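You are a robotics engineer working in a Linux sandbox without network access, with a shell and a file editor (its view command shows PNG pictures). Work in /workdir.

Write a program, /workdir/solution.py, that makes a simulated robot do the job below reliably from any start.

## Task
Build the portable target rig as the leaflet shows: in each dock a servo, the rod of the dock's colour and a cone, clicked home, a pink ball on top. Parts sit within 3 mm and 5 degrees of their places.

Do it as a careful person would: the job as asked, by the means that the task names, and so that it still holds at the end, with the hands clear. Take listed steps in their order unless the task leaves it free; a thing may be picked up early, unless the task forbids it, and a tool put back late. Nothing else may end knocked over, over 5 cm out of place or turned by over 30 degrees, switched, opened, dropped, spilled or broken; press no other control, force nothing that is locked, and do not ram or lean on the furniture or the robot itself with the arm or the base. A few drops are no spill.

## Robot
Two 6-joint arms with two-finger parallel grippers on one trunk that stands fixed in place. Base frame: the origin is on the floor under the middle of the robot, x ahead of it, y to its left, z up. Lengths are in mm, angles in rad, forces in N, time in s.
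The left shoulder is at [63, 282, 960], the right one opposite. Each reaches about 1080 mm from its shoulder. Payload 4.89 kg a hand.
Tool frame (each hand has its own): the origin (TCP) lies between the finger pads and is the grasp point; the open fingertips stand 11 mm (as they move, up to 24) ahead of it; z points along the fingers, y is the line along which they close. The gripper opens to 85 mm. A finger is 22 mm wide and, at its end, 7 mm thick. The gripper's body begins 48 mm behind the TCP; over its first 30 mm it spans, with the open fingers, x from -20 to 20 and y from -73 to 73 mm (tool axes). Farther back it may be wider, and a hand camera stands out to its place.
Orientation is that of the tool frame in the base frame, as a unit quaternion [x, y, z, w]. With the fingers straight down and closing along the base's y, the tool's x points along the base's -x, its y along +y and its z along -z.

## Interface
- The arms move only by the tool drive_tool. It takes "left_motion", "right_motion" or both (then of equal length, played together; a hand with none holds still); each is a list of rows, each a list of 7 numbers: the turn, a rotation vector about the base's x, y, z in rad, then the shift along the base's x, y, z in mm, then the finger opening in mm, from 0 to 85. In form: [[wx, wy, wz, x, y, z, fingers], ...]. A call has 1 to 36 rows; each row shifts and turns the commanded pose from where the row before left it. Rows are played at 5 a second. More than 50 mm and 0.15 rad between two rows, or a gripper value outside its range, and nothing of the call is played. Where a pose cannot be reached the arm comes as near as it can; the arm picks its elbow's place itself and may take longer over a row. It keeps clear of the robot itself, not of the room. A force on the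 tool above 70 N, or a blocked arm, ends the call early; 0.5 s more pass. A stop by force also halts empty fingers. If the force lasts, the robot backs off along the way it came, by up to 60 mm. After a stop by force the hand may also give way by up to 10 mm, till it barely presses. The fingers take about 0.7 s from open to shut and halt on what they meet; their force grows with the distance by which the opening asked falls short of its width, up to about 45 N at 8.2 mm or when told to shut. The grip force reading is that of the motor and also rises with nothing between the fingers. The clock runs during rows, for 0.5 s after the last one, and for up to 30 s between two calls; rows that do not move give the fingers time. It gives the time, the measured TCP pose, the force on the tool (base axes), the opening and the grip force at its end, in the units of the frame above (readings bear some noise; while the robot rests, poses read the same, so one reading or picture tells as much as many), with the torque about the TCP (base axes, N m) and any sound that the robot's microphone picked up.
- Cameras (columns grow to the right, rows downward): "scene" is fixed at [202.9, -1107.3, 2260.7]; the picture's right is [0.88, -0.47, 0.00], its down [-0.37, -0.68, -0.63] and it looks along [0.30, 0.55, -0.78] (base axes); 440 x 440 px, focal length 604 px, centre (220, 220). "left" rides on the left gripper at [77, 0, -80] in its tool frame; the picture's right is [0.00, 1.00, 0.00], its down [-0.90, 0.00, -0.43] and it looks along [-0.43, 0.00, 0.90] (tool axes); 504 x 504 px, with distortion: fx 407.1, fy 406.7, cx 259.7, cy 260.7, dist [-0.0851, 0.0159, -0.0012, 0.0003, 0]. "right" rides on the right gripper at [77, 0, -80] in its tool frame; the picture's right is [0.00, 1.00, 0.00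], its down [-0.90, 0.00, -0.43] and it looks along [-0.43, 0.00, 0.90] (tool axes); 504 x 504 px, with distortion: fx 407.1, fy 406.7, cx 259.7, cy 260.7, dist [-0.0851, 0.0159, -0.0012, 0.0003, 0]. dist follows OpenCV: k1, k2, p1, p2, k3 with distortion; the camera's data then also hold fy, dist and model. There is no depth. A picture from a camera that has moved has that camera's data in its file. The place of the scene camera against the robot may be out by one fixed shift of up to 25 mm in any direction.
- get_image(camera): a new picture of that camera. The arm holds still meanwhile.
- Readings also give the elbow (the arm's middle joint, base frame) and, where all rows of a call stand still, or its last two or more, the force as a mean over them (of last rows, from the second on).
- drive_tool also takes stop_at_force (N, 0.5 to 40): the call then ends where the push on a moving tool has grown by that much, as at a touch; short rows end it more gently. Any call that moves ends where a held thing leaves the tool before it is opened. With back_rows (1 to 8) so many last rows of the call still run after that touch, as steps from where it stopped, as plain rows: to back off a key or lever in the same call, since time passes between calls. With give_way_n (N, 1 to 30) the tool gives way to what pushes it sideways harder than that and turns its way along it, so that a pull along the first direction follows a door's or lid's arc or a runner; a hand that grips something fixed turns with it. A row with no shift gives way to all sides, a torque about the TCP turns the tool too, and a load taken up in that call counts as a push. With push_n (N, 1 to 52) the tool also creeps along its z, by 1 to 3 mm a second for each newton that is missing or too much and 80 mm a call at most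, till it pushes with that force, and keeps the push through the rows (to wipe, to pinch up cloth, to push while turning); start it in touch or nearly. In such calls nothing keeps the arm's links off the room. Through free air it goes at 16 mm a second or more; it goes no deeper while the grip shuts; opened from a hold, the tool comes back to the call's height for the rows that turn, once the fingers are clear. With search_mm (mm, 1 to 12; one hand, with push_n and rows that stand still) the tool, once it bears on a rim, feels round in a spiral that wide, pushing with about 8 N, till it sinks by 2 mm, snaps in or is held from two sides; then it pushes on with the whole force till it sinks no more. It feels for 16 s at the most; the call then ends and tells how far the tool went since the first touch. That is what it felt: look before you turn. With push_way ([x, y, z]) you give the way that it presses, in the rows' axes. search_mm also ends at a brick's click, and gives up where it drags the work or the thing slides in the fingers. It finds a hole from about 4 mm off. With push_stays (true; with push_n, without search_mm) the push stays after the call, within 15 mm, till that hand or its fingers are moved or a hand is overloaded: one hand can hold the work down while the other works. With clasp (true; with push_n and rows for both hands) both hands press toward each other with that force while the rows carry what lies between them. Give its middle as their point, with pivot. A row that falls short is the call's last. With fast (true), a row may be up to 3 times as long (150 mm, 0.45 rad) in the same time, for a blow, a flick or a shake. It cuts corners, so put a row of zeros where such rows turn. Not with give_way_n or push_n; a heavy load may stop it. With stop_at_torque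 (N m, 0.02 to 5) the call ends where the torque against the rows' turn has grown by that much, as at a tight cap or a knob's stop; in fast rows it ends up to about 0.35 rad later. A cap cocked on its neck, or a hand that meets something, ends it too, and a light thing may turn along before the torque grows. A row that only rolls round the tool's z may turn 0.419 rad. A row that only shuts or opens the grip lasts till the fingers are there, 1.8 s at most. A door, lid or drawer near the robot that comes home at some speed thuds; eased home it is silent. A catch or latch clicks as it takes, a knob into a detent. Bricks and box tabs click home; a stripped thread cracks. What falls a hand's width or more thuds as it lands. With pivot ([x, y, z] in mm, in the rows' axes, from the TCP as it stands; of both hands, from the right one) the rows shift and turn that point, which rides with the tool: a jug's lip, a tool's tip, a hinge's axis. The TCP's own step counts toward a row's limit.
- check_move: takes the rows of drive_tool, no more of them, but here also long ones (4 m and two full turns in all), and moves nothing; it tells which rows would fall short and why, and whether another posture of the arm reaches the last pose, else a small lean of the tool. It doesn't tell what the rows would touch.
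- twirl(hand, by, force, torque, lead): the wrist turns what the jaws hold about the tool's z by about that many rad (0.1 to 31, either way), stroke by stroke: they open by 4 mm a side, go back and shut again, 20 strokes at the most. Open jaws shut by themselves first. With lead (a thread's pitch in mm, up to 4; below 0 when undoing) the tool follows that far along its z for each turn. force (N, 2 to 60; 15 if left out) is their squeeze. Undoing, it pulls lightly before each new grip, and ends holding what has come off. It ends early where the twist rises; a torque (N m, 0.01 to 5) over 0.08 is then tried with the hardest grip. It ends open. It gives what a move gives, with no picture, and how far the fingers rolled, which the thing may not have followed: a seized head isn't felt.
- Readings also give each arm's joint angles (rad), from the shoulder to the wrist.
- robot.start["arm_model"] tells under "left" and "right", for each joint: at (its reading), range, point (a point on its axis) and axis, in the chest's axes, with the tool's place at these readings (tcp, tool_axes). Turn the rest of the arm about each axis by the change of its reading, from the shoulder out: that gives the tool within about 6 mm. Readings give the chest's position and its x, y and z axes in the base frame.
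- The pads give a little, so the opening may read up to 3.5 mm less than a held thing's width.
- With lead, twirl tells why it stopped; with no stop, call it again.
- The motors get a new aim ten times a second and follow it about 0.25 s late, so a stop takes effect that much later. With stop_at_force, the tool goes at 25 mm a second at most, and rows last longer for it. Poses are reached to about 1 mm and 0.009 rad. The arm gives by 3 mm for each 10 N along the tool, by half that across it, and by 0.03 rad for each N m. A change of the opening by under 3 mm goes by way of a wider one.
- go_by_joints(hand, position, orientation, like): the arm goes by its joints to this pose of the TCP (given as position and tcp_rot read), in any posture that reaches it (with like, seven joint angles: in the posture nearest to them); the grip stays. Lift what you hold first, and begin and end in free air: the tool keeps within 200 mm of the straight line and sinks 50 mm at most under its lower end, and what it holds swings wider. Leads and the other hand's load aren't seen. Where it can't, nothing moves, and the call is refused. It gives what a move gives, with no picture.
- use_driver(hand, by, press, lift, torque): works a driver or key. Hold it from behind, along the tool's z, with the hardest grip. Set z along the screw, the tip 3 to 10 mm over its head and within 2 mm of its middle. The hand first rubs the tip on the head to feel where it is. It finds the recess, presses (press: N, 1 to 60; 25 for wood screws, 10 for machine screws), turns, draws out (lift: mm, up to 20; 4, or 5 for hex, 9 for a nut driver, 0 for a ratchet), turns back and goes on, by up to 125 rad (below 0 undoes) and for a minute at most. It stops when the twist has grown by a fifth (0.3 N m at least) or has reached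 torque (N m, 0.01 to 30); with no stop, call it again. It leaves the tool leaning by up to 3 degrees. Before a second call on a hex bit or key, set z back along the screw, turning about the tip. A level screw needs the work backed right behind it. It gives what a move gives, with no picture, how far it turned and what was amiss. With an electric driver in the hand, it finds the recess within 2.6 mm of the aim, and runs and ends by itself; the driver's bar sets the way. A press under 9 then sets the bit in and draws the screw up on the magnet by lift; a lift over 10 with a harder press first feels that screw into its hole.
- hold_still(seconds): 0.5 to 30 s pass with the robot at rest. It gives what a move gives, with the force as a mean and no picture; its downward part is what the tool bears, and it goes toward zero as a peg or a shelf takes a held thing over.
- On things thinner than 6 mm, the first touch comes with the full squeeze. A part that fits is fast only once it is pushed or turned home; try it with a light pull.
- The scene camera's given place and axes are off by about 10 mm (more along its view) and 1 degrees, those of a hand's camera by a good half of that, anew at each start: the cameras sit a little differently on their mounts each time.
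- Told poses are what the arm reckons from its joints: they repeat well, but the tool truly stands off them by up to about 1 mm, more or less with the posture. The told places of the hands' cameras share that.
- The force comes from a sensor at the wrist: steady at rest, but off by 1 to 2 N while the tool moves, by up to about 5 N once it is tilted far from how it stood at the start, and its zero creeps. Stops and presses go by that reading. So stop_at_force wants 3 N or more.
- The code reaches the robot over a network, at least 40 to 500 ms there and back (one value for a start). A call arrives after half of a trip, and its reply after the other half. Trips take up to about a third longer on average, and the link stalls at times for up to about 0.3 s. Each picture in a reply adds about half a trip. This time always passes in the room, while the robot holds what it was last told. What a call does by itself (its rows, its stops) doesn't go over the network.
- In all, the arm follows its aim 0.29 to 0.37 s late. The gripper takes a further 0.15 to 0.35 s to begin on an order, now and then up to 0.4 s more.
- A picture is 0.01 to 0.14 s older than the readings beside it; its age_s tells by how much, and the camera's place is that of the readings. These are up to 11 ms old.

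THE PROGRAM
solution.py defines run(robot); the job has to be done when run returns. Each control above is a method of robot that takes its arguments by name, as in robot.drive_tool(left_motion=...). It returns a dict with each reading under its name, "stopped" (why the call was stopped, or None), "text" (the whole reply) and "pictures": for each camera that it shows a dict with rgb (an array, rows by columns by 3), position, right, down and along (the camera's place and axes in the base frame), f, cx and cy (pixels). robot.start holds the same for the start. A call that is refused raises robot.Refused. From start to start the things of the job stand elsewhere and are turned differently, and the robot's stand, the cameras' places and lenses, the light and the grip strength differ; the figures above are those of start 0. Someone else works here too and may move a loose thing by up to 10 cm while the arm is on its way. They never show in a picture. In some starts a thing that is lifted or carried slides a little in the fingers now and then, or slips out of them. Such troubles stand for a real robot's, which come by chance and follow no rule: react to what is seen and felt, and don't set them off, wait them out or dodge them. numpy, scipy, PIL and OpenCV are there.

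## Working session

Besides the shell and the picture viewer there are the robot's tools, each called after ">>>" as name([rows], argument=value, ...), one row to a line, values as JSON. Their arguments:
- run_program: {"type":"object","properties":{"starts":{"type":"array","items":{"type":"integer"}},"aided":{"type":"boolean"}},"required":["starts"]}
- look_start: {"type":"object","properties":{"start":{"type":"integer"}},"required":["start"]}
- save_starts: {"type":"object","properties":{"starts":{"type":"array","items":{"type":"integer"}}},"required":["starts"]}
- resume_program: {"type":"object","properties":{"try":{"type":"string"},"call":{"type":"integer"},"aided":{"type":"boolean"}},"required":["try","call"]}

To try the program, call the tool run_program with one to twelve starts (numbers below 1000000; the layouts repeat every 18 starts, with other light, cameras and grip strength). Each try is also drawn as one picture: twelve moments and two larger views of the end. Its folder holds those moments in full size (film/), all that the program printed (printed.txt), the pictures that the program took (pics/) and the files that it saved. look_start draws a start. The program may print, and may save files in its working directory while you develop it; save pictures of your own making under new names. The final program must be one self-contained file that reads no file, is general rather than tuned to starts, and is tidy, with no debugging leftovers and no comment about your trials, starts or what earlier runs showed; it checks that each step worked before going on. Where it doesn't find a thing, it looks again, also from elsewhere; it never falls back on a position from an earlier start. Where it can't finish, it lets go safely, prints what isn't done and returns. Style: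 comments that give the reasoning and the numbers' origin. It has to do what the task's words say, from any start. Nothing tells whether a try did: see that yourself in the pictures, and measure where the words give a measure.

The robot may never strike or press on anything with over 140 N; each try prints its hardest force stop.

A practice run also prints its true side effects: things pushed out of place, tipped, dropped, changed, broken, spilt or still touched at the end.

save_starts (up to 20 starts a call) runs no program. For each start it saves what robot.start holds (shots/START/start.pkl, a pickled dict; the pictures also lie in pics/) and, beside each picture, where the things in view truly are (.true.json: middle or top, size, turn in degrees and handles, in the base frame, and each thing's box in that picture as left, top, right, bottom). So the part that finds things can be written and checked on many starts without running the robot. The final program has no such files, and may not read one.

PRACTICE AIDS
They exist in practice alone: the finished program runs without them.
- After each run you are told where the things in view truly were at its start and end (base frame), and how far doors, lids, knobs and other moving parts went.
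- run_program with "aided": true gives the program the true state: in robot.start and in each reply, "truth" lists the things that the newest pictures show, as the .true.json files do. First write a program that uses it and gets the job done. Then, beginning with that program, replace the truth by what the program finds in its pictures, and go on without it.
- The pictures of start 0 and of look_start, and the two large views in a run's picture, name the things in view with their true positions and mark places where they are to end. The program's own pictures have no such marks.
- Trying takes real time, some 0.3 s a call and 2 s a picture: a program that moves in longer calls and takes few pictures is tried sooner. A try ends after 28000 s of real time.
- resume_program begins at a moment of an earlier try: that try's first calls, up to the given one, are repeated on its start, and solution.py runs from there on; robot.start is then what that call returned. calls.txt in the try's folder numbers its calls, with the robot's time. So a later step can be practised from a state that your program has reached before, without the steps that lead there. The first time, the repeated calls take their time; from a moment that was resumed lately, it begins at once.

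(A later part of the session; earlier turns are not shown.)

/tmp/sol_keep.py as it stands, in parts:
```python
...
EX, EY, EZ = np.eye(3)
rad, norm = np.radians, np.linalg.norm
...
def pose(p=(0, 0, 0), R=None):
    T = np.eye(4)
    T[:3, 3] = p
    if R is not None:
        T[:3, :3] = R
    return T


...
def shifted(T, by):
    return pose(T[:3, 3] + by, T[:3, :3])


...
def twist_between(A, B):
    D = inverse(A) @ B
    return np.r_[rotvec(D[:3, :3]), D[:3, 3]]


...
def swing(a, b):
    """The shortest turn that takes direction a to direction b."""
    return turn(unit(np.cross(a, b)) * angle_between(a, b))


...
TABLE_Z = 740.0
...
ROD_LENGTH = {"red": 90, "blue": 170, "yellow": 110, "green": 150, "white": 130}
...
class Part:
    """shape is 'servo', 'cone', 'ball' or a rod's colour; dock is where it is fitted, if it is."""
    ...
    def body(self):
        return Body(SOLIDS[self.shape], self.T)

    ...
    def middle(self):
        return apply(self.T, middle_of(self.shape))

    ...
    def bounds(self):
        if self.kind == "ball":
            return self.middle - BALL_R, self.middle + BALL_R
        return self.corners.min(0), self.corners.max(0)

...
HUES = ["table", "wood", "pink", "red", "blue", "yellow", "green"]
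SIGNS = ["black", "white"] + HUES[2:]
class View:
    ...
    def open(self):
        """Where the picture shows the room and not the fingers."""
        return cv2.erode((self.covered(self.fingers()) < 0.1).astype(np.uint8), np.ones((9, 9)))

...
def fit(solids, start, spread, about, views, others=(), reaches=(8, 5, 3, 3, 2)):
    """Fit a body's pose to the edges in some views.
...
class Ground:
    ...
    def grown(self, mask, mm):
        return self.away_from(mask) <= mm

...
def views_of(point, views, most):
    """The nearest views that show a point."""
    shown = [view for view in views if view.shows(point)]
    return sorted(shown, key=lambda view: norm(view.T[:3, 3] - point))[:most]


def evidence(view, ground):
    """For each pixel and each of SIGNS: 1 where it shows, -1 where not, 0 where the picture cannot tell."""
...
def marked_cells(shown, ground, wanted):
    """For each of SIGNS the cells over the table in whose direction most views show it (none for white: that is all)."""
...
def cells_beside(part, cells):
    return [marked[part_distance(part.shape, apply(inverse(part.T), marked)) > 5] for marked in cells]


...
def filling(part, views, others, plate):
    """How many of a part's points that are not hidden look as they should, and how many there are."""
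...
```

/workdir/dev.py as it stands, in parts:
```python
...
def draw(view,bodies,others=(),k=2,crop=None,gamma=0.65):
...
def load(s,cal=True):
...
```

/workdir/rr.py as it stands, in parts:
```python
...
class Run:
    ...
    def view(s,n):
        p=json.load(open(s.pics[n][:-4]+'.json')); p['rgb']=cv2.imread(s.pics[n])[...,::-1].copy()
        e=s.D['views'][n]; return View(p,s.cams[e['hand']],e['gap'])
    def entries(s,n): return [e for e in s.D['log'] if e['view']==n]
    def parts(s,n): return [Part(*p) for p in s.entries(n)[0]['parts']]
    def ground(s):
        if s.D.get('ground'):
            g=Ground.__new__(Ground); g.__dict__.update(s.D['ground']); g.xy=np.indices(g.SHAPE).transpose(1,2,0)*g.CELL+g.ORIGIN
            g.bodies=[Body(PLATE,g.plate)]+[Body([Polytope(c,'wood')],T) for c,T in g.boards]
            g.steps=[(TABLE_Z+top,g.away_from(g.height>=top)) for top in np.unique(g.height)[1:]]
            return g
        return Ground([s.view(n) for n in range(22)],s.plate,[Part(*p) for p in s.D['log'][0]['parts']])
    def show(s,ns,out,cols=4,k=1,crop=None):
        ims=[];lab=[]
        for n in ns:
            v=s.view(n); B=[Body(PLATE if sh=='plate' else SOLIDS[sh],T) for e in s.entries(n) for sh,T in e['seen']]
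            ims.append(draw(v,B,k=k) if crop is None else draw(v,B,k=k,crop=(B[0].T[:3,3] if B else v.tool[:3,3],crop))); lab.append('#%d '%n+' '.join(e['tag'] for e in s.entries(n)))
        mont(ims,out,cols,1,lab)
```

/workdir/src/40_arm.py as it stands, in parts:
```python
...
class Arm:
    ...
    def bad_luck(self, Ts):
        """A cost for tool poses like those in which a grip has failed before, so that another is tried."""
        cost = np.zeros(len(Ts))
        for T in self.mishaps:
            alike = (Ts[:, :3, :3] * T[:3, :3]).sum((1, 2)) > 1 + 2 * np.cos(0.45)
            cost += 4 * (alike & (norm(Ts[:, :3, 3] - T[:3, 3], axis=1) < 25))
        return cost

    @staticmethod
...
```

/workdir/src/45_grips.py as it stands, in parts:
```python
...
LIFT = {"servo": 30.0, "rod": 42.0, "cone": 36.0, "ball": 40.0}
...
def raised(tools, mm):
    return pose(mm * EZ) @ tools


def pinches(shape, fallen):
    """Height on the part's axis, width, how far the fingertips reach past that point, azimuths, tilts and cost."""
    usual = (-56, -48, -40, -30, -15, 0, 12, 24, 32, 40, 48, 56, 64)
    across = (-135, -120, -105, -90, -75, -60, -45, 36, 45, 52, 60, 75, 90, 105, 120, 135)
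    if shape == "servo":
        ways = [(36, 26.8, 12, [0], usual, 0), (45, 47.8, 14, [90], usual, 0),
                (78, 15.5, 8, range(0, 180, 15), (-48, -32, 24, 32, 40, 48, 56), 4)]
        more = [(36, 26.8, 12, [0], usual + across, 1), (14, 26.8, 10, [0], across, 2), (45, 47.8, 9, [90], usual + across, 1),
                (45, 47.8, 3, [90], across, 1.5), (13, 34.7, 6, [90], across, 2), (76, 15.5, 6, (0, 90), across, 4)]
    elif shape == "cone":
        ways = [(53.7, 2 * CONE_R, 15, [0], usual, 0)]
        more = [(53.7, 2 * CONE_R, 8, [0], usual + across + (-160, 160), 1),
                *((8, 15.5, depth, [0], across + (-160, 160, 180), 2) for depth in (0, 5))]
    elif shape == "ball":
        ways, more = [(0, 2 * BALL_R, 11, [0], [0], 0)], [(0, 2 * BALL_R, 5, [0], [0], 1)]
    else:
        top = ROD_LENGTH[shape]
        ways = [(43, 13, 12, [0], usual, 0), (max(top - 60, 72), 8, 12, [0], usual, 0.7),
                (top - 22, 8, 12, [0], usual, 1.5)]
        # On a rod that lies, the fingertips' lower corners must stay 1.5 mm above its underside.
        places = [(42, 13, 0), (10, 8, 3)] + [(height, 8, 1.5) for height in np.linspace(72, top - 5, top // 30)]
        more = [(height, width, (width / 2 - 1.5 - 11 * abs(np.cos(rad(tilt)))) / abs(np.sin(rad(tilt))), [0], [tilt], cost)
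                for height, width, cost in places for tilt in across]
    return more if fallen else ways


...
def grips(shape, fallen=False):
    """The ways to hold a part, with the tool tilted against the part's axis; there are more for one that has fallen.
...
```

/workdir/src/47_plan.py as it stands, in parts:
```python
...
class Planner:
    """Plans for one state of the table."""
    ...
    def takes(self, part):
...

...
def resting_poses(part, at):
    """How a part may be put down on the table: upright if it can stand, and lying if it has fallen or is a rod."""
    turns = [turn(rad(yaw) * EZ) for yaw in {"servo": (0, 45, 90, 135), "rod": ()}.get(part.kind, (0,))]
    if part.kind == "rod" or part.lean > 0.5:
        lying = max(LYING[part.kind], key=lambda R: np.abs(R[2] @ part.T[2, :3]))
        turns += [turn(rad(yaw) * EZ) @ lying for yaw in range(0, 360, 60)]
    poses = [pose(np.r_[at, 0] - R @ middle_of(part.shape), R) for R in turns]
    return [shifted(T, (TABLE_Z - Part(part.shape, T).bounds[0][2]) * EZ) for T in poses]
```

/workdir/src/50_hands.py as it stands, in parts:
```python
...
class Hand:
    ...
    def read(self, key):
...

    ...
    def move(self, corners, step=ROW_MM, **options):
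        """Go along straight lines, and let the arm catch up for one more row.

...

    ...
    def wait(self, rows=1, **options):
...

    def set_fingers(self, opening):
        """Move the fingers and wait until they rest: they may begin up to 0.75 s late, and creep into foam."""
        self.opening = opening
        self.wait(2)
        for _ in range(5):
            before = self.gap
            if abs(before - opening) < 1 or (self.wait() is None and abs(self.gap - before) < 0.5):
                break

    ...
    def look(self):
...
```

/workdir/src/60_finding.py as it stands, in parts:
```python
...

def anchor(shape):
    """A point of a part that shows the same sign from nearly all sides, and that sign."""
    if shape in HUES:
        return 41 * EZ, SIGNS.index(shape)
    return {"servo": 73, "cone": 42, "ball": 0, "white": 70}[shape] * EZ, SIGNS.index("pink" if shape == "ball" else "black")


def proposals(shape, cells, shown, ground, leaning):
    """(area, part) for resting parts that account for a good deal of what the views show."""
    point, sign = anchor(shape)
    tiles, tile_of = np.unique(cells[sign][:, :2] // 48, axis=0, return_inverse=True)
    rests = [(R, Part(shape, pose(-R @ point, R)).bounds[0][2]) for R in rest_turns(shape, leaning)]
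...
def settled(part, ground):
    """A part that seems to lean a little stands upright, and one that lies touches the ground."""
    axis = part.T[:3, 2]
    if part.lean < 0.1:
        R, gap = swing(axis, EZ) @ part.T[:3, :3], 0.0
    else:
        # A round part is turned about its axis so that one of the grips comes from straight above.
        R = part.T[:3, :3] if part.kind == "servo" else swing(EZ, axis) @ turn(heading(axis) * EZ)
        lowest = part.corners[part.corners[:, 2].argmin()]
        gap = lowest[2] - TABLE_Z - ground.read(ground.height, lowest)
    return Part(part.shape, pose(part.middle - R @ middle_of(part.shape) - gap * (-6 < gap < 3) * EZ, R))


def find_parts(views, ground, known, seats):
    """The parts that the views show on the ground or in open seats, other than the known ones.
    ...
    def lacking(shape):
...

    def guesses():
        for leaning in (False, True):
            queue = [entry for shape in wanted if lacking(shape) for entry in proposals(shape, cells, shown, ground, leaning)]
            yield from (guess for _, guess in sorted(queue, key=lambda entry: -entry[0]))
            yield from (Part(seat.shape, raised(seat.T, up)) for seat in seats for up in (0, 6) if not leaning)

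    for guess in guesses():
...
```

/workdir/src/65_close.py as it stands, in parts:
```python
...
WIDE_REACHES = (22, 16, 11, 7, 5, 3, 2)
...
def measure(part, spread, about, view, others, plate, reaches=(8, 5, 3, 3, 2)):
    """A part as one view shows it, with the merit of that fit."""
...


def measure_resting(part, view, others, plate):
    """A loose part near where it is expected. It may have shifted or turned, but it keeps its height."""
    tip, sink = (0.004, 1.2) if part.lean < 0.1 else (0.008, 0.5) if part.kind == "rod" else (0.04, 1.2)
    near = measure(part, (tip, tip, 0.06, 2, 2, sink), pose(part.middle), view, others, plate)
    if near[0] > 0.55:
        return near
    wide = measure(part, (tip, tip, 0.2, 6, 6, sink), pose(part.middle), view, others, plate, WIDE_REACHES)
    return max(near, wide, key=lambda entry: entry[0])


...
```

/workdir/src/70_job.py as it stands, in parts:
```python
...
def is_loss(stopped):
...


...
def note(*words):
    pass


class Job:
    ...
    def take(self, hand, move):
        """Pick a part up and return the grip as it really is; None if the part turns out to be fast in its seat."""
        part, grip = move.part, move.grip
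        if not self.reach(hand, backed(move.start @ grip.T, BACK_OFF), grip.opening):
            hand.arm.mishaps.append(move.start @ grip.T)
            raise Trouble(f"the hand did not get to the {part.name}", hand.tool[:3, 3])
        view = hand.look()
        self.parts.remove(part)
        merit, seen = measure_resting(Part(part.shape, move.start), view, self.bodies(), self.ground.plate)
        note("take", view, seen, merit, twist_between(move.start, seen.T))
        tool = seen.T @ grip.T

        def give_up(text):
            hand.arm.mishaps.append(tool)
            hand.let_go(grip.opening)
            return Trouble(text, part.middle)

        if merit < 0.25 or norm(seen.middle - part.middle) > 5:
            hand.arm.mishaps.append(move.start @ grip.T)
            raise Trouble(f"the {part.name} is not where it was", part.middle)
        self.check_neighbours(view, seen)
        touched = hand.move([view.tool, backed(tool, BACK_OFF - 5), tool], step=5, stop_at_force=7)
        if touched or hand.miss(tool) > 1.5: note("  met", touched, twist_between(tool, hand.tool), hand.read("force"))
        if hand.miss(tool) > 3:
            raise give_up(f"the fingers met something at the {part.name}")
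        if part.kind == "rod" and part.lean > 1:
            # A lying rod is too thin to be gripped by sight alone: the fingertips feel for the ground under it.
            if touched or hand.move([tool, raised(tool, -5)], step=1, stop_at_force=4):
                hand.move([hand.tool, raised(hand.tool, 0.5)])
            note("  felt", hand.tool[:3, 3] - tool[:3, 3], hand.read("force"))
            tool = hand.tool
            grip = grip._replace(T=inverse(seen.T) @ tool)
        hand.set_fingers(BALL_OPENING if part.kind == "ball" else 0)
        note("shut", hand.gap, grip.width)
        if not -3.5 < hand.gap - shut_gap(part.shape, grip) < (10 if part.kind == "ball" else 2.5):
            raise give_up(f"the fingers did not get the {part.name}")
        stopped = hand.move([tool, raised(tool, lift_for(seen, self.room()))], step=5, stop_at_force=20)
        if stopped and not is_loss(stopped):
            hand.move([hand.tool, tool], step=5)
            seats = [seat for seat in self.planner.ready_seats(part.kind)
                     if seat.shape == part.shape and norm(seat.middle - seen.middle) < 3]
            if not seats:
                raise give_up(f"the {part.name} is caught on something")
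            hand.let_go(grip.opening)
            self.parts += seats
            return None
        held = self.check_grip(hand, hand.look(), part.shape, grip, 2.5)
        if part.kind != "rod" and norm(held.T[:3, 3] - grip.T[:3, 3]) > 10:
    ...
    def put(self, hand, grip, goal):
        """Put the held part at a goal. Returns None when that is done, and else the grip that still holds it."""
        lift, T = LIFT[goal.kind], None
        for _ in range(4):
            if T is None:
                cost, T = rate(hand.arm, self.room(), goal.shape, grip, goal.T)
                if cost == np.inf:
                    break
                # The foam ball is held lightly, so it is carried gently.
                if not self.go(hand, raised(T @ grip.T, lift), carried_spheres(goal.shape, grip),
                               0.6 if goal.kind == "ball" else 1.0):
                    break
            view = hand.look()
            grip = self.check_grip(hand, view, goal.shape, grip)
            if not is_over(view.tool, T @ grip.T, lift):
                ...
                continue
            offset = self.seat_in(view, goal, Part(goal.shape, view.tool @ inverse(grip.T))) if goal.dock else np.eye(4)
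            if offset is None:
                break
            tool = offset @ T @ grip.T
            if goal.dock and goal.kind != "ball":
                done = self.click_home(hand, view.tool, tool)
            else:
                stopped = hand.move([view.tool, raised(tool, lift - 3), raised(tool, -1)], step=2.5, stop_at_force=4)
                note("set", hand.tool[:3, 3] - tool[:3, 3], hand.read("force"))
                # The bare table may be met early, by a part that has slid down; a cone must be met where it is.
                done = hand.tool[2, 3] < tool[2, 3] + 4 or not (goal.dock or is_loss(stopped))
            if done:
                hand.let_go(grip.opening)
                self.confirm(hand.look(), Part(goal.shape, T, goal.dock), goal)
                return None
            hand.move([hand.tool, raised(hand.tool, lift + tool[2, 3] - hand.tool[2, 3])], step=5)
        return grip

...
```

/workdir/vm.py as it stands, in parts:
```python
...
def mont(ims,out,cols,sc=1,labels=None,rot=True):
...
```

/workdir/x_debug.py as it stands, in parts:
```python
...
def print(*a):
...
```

View /tmp/a.png

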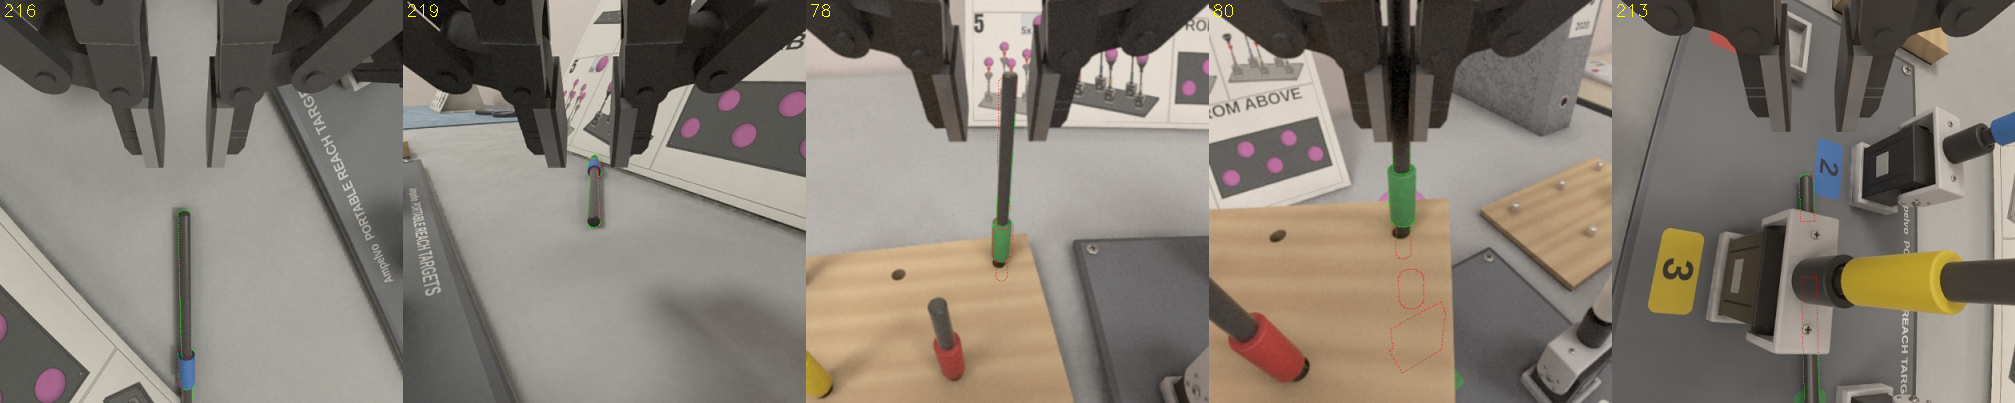

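```bash
cd /workdir; python3 - <<'E'
def sub(f,a,b):
    s=open(f).read(); assert s.count(a)==1,(f,a,s.count(a)); open(f,'w').write(s.replace(a,b))
sub('src/45_grips.py','''        # On a rod that lies, the fingertips' lower corners must stay 1.5 mm above its underside.
        places = [(42, 13, 0), (10, 8, 3)] + [(height, 8, 1.5) for height in np.linspace(72, top - 5, top // 30)]
        more = [(height, width, (width / 2 - 1.5 - 11 * abs(np.cos(rad(tilt)))) / abs(np.sin(rad(tilt))), [0], [tilt], cost)
                for height, width, cost in places for tilt in across]
''','''        # On a rod that lies, the pads' lower corners must stay 1.5 mm above its underside. With the tool tilted only
        # those corners grip, about 19 mm times the tilt's cosine short of where the tool's axis meets the rod.
        places = [(42, 13, 0), (9, 8, 3)] + [(height, 8, 1.5) for height in np.linspace(top - 9, 78, top // 35)]
        more = [(height - 19 * cos, width, (width / 2 - 1.5 - 11 * abs(cos)) / np.sqrt(1 - cos ** 2), [0], [tilt], cost)
                for height, width, cost in places for tilt, cos in zip(across, np.cos(rad(across)))]
''')
sub('src/47_plan.py','''    return [shifted(T, (TABLE_Z - Part(part.shape, T).bounds[0][2]) * EZ) for T in poses]''',
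'''    return [shifted(T, (TABLE_Z - Part(part.shape, T).bounds[0][2]) * EZ) for T in poses]''')
sub('src/40_arm.py','''        """A cost for tool poses like those in which a grip has failed before, so that another is tried."""
        cost = np.zeros(len(Ts))
        for T in self.mishaps:
            alike = (Ts[:, :3, :3] * T[:3, :3]).sum((1, 2)) > 1 + 2 * np.cos(0.45)
            cost += 4 * (alike & (norm(Ts[:, :3, 3] - T[:3, 3], axis=1) < 25))
        return cost
''','''        """A cost for tool poses like those in which a grip has failed before; three failures rule a pose out."""
        failures = np.zeros(len(Ts))
        for T in self.mishaps:
            alike = (Ts[:, :3, :3] * T[:3, :3]).sum((1, 2)) > 1 + 2 * np.cos(0.45)
            failures += alike & (norm(Ts[:, :3, 3] - T[:3, 3], axis=1) < 25)
        return np.where(failures < 3, 4 * failures, np.inf)
''')
sub('src/60_finding.py','(-6 < gap < 3)','(-12 < gap < 3)')
sub('src/60_finding.py','''def anchor(shape):
    """A point of a part that shows the same sign from nearly all sides, and that sign."""
    if shape in HUES:
        return 41 * EZ, SIGNS.index(shape)
    return {"servo": 73, "cone": 42, "ball": 0, "white": 70}[shape] * EZ, SIGNS.index("pink" if shape == "ball" else "black")


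def proposals(shape, cells, shown, ground, leaning):
    """(area, part) for resting parts that account for a good deal of what the views show."""
    point, sign = anchor(shape)
''','''# Heights on a part's axis that show one sign from nearly all sides. The second is for when the first is hidden,
# or hangs over the table's edge.
ANCHORS = {"servo": [(73, "black"), (15, "black")], "cone": [(42, "black"), (12, "black")], "ball": [(0, "pink")],
           "white": [(70, "black"), (112, "black")], **{colour: [(41, colour)] for colour in ROD_LENGTH if colour in HUES}}


def proposals(shape, anchor, cells, shown, ground, leaning):
    """(area, part) for resting parts that account for a good deal of what the views show."""
    point, sign = anchor[0] * EZ, SIGNS.index(anchor[1])
''')
sub('src/60_finding.py','''        for leaning in (False, True):
            queue = [entry for shape in wanted if lacking(shape) for entry in proposals(shape, cells, shown, ground, leaning)]
            yield from (guess for _, guess in sorted(queue, key=lambda entry: -entry[0]))
            yield from (Part(seat.shape, raised(seat.T, up)) for seat in seats for up in (0, 6) if not leaning)
''','''        yield from (Part(seat.shape, raised(seat.T, up)) for seat in seats for up in (0, 6) if known)
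        for k, leaning in ((0, False), (1, False), (0, True)):
            queue = [entry for shape in filter(lacking, wanted) for anchor in ANCHORS[shape][k:k + 1]
                     for entry in proposals(shape, anchor, cells, shown, ground, leaning)]
            yield from (guess for _, guess in sorted(queue, key=lambda entry: -entry[0]))
''')
sub('src/65_close.py','''    wide = measure(part, (tip, tip, 0.2, 6, 6, sink), pose(part.middle), view, others, plate, WIDE_REACHES)
''','''    # A rod has about 7 degrees of play in the rack.
    tip = 0.05 if part.kind == "rod" and part.lean < 0.2 else tip
    wide = measure(part, (tip, tip, 0.2, 6, 6, sink), pose(part.middle), view, others, plate, WIDE_REACHES)
''')
J='src/70_job.py'
sub(J,'''        if merit < 0.25 or norm''','''        # A lying rod that is seen end on shows little of itself.
        if merit < (0.12 if lying_rod else 0.3) or norm''')
sub(J,'''        part, grip = move.part, move.grip
''','''        part, grip = move.part, move.grip
        lying_rod = part.kind == "rod" and part.lean > 1
''')
sub(J,'''        if part.kind == "rod" and part.lean > 1:
            # A lying rod is too thin to be gripped by sight alone: the fingertips feel for the ground under it.
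            if touched or hand.move([tool, raised(tool, -5)], step=1, stop_at_force=4):''','''        if lying_rod:
            # It is too thin to be gripped by sight alone: the fingertips feel for the ground under it.
            if touched or hand.move([tool, raised(tool, -3.5)], step=0.9, stop_at_force=4):''')
sub(J,'''        view = hand.look()
        self.parts.remove(part)
''','''        unladen, view = hand.load(), hand.look()
        self.parts.remove(part)
''')
sub(J,'''        if stopped and not is_loss(stopped):
            hand.move([hand.tool, tool], step=5)
''','''        weight = hand.load() - unladen
        note("weight", weight)
        # No part weighs over 1 N; a board that has jammed on one does.
        if (stopped and not is_loss(stopped)) or weight > 1.8:
            hand.move([hand.tool, tool], step=5, stop_at_force=20)
''')
sub(J,'''        lift, T = LIFT[goal.kind], None
''','''        # Fingertips may reach a little below a lying rod, so the table is felt for from a few mm higher.
        slack = 4.0 if goal.kind == "rod" and goal.lean > 1 else 0.0
        lift, T = LIFT[goal.kind], None
''')
sub(J,'''goal.shape, grip, goal.T)
                if cost''','''goal.shape, grip, raised(goal.T, slack))
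                if cost''')
sub(J,'''raised(tool, lift - 3), raised(tool, -1)], step=2.5, stop_at_force=4)''','''raised(tool, lift - 3), raised(tool, -1 - slack)],
                                    step=2.5, stop_at_force=4)''')
sub(J,'''Part(goal.shape, T, goal.dock), goal)''','''Part(goal.shape, raised(T, -slack), goal.dock), goal)''')
sub('src/50_hands.py','''    def set_fingers(self''','''    def load(self):
        """The downward force on the tool, as a mean at rest."""
        self.wait(3)
        return -self.read("mean force")[2]

    def set_fingers(self''')
E
cat > t3.py <<'E'
from rr import *
R=Run('014_start14'); G=R.ground()
known=[p for p in R.parts(39)]
for ns in (range(41,46),):
    V=[R.view(n) for n in ns]; t=time.process_time()
    f=find_parts(V,G,known,[])
    print(ns,[(p.shape,p.middle) for p in f],'%.1fs'%(time.process_time()-t))
    for m,p in sorted(find_parts.results,key=lambda e:-e[0])[:3]: print('   %.2f'%m,p.middle,'%.0f'%np.degrees(p.lean))
    pl=Planner(arms,G,known+f); print([(round(m.cost,1),m.grip.width) for m in pl.takes(f[0])[:4]] if f else 0)
R=Run('014_start17'); G=R.ground(); P=R.parts(78); e=R.entries(78)[0]; T=e['seen'][0][1]
p=Part('green',pose(T[:3,3],swing(T[:3,2],EZ)@T[:3,:3])); m,s=measure_resting(p,R.view(78),G.bodies+[q.body for q in P],G.plate); print(m,twist_between(p.T,s.T)*[57,57,57,1,1,1])
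for c in ROD_LENGTH: print(c,len(grips(c,True)))
E
python3 t3.py
```

```text
range(41, 46) [] 28.5s
   0.20 [611.76 461.36 766.98] 75
   0.16 [661.23 443.58 764.07] 88
   0.13 [980.49 291.39 779.99] 4
0
0.6920992869620944 [ 2.21  5.29  0.   -2.99  1.74  0.13]
red 64
blue 96
yellow 80
green 96
white 80
```

```bash
cd /workdir; cat > t3.py <<'E'
from rr import *
R=Run('014_start14'); G=R.ground()
known=[p for p in R.parts(39)]
V=[R.view(n) for n in range(41,46)]
shown={v:evidence(v,G) for v in V}
cells=marked_cells(shown,G,G.grown(G.table,60)&G.grown(G.height<G.TALL,30))
for p in known: cells=cells_beside(p,cells)
print('table front',G.xy[G.table&(abs(G.xy[...,1]-450)<3)][:,0].min())
ims=[]
for a in ANCHORS['servo']:
    pr=[e for e in proposals('servo',a,cells,shown,G,False) if norm(e[1].middle[:2]-(615,455))<70]
    for sc,g in pr[:5]:
        vs=views_of(g.middle,V,7); F=fit(g.body.solids,g.T,[.15]*3+[5]*3,pose(g.middle),vs,G.bodies,(6,5,4,3,2,2)); p=Part('servo',F.T)
        print(a,'%.0f'%sc,g.middle,g.T[:3,2],g.T[2,0].round(1),'->',p.middle,'q %.2f'%F.quality,np.array(filling(p,vs,G.bodies,G.plate)),len(vs))
        if len(ims)<4 and a[0]==15: ims+=[draw(v,[p.body],k=3,crop=(p.middle,240)) for v in vs[:2]]
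mont(ims,'/tmp/a.png',4,0.8,['']*4)
E
python3 t3.py
```

```text
table front 602.0
(73, 'black') 27 [611.57 459.78 765.57] [ 0.91 -0.38  0.17] -1.0 -> [611.76 461.36 766.98] q 0.25 [417.64 523.  ] 5
(73, 'black') 27 [619.78 475.57 765.57] [-0.38  0.91  0.17] -1.0 -> [619.63 474.29 765.93] q 0.10 [331.58 523.  ] 5
(73, 'black') 24 [609.22 456.   765.57] [0.98 0.   0.17] -1.0 -> [610.   456.42 769.25] q 0.11 [434.33 524.  ] 5
(73, 'black') 23 [604.75 444.   755.  ] [ 1. -0.  0.] 0.0 -> [603.72 444.   759.68] q 0.10 [646.91 744.  ] 5
(73, 'black') 23 [628.   444.   779.75] [0. 0. 1.] 0.0 -> [628.32 444.88 779.47] q 0.10 [206.4 332. ] 5
(15, 'black') 58 [607.66 462.08 767.65] [-0.91  0.38  0.17] -1.0 -> [610.5  462.69 763.4 ] q 0.77 [491.03 547.  ] 5
(15, 'black') 43 [605.66 456.   763.65] [-0.98  0.    0.17] -1.0 -> [608.22 458.65 761.91] q 0.24 [472.55 548.  ] 5
(15, 'black') 40 [609.37 470.63 763.65] [-0.7   0.7   0.17] -1.0 -> [608.68 467.4  766.24] q 0.17 [419.21 506.  ] 5
(15, 'black') 33 [603.29 441.76 755.  ] [-0.92 -0.38  0.  ] 0.0 -> [603.8  442.55 755.73] q 0.09 [531.45 744.  ] 5
(15, 'black') 33 [609.25 452.   751.  ] [-1.  0.  0.] 0.0 -> [609.43 452.71 752.72] q 0.12 [527.43 742.  ] 5
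```

View /tmp/a.png

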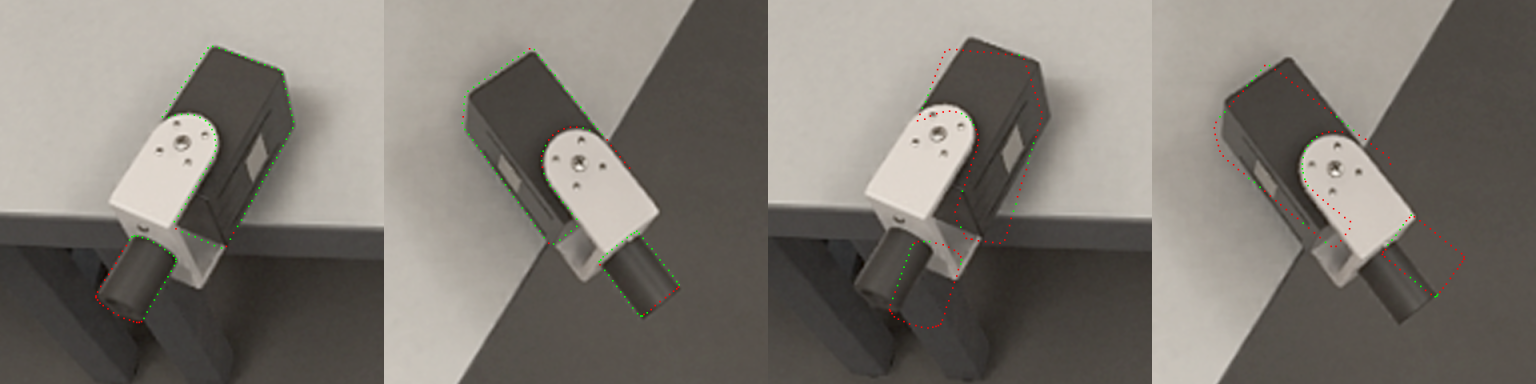

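```bash
cd /workdir; python3 - <<'E'
def sub(f,a,b):
    s=open(f).read(); assert s.count(a)==1,(f,a,s.count(a)); open(f,'w').write(s.replace(a,b))
sub('src/60_finding.py','''        for k, leaning in ((0, False), (1, False), (0, True)):
''','''        for k, leaning in ((0, False), (1, False), (0, True)):
            tried.clear()
''')
E
cat > t3.py <<'E'
from rr import *
R=Run('014_start14'); G=R.ground()
known=[p for p in R.parts(39)]
V=[R.view(n) for n in range(41,46)]; t=time.process_time()
f=find_parts(V,G,known,[])
print([(p.shape,p.middle) for p in f],'%.1fs'%(time.process_time()-t))
pl=Planner(arms,G,known+f); print([(round(m.cost,1),m.grip.width) for m in pl.takes(f[0])[:4]] if f else 0)
E
python3 t3.py; python3 td.py 0 5 7 10 15 17 | cut -c1-170; cat mc.py | head -40; python3 build.py x_debug.py x_drop.py
```

```text
[('servo', array([610.5 , 462.69, 764.03]))] 7.0s
[(np.float64(6.5), 26.8), (np.float64(7.0), 26.8), (np.float64(7.1), 26.8), (np.float64(7.2), 26.8)]
0 n=20 fits=176 43s maxerr [1.38 1.27 1.39] worst [0.74 0.58 0.92 0.87] bestrej [(0.35, 'white'), (0.29, 'white')] leans []
5 n=20 fits=449 147s maxerr [0.85 1.01 2.48] worst [0.62 0.53 0.66 0.89] bestrej [(0.31, 'white'), (0.27, 'servo')] leans [('cone', 71), ('cone', 56)]
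7 n=20 fits=363 143s maxerr [2.17 1.09 1.67] worst [0.56 0.54 0.74 0.88] bestrej [(0.32, 'white'), (0.29, 'white')] leans []
10 n=20 fits=105 27s maxerr [1.04 0.75 1.31] worst [0.68 0.69 0.87 0.68] bestrej [(0.32, 'white'), (0.27, 'white')] leans []
  BAD target ball [845.0, -622.0, 769.0] T0 (array([ 846.97, -622.92,  766.44]), np.float64(0.0))
  BAD target ball [783.0, -508.0, 775.0] T0 (array([ 784.36, -508.25,  772.21]), np.float64(0.0))
15 n=20 fits=194 43s maxerr [0.89 0.75 2.86] worst [0.65 0.51 0.8  0.89] bestrej [(0.41, 'white'), (0.37, 'white')] leans []
17 n=20 fits=188 38s maxerr [1.91 0.99 2.89] worst [0.62 0.58 0.92 0.71] bestrej [(0.31, 'white'), (0.28, 'white')] leans []
from tp import *
W={}
def scene(kind,seed):
    rng=np.random.default_rng(seed); s=[0,2,4][seed%3]
    if s not in W: W[s]=world(s)
    G,F=W[s]; k=KINDS.index(kind)
    order=['white','green','yellow','blue','red'] if k<2 else ['red','blue','yellow','green','white']
    n=rng.integers(5)
    P=[seated(kk,d,G.plate) for kk in KINDS[:k] for d in DOCK_AT]+[seated(kind,d,G.plate) for d in order[:n]]
    shape=order[n] if kind=='rod' else kind
    room=Room(G,P)
    while True:
        at=apply(G.plate,(rng.uniform(-130,130),rng.uniform(-220,220),0))
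        Rs={'ball':[np.eye(3)],'cone':[turn(rad(-71.5)*EY)]*4+[turn(np.pi*EX)],'servo':[turn(rad(90)*EX)]*2+[turn(rad(80)*EY),np.eye(3)],'rod':[turn(rad(-90)*EY)]}[kind]
        R=turn(rng.uniform(0,7)*EZ)@Rs[rng.integers(len(Rs))]
        p=Part(shape,pose(at-R@middle_of(shape),R))
        c=p.corners if kind!='ball' else (p.middle-29*EZ)[None]
        h=G.read(G.height,c)
        if kind=='rod': c=apply(p.T,BEADS[shape][:,:3])-6.5*EZ; h=G.read(G.height,c)
        if h.max()>12 : continue
        p=Part(shape,shifted(p.T,(TABLE_Z+h-c[:,2]).max()*EZ))
        b=BEADS[shape]; r=b[:,3]*(1 if kind=='ball' else .75)
        if room.clearance(apply(p.T,b[:,:3])[None],r)[0]>-1.5: return G,P,p,n
def one(a):
    kind,seed=a; G,P,p,n=scene(kind,seed); t=time.time()
    rel=apply(inverse(G.plate),p.middle); p0=p
    for tries in range(4):
        pl=Planner(arms,G,P+[p]); res='none' if not pl.takes(p) else 'noput'; m=None
        for m in itertools.islice(pl.moves(kind,False),8):
            res='noway'
            if pl.has_way(m,arms[m.hand].parked): res='nonudge' if isinstance(m,Nudge) else 'fit' if m.goal.dock else 'aside'; break
        if res!='nonudge': break
        d=m.end[:3,3]-m.start[:3,3]; T=shifted(p.T,d-5*unit(d)); q=Part(p.shape,T)
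        c=q.corners if kind!='ball' else (q.middle-29*EZ)[None]
        p=Part(p.shape,shifted(T,(TABLE_Z+np.minimum(G.read(G.height,c),10)-c[:,2]).max()*EZ))
    return res+'+%d'%tries*(tries>0),seed,int(n),int(rel[0]),int(rel[1]),int(np.degrees(p0.lean)),int(np.degrees(heading(p0.T[:3,2]))),time.time()-t
if __name__=='__main__':
    from collections import Counter
    N=int(sys.argv[1])
    with Pool(2) as pool:
2279 lines
```

```bash
cd /workdir && ls && wc -l src/*.py
```

```text
ba0.py
build.py
cache
cal0.pkl
dev.py
e1.py
e2.py
e3.py
mc.py
me.py
mf.py
mk.sh
mod0.py
mont.py
pics
rr.py
runs
sheet.py
shots
solution.py
src
start0
t.py
t1.py
t2.py
t3.py
td.py
tp.py
truth.py
v
vm.py
x_ball.py
x_collect.py
x_debug.py
x_drop.py
x_probe.py
x_t.py
xlib.py
   167 src/10_geometry.py
   205 src/20_models.py
   272 src/30_vision.py
    90 src/35_plate.py
   127 src/37_ground.py
   233 src/40_arm.py
   151 src/45_grips.py
   191 src/47_plan.py
    96 src/50_hands.py
   204 src/60_finding.py
    53 src/65_close.py
   411 src/70_job.py
  2200 total
```

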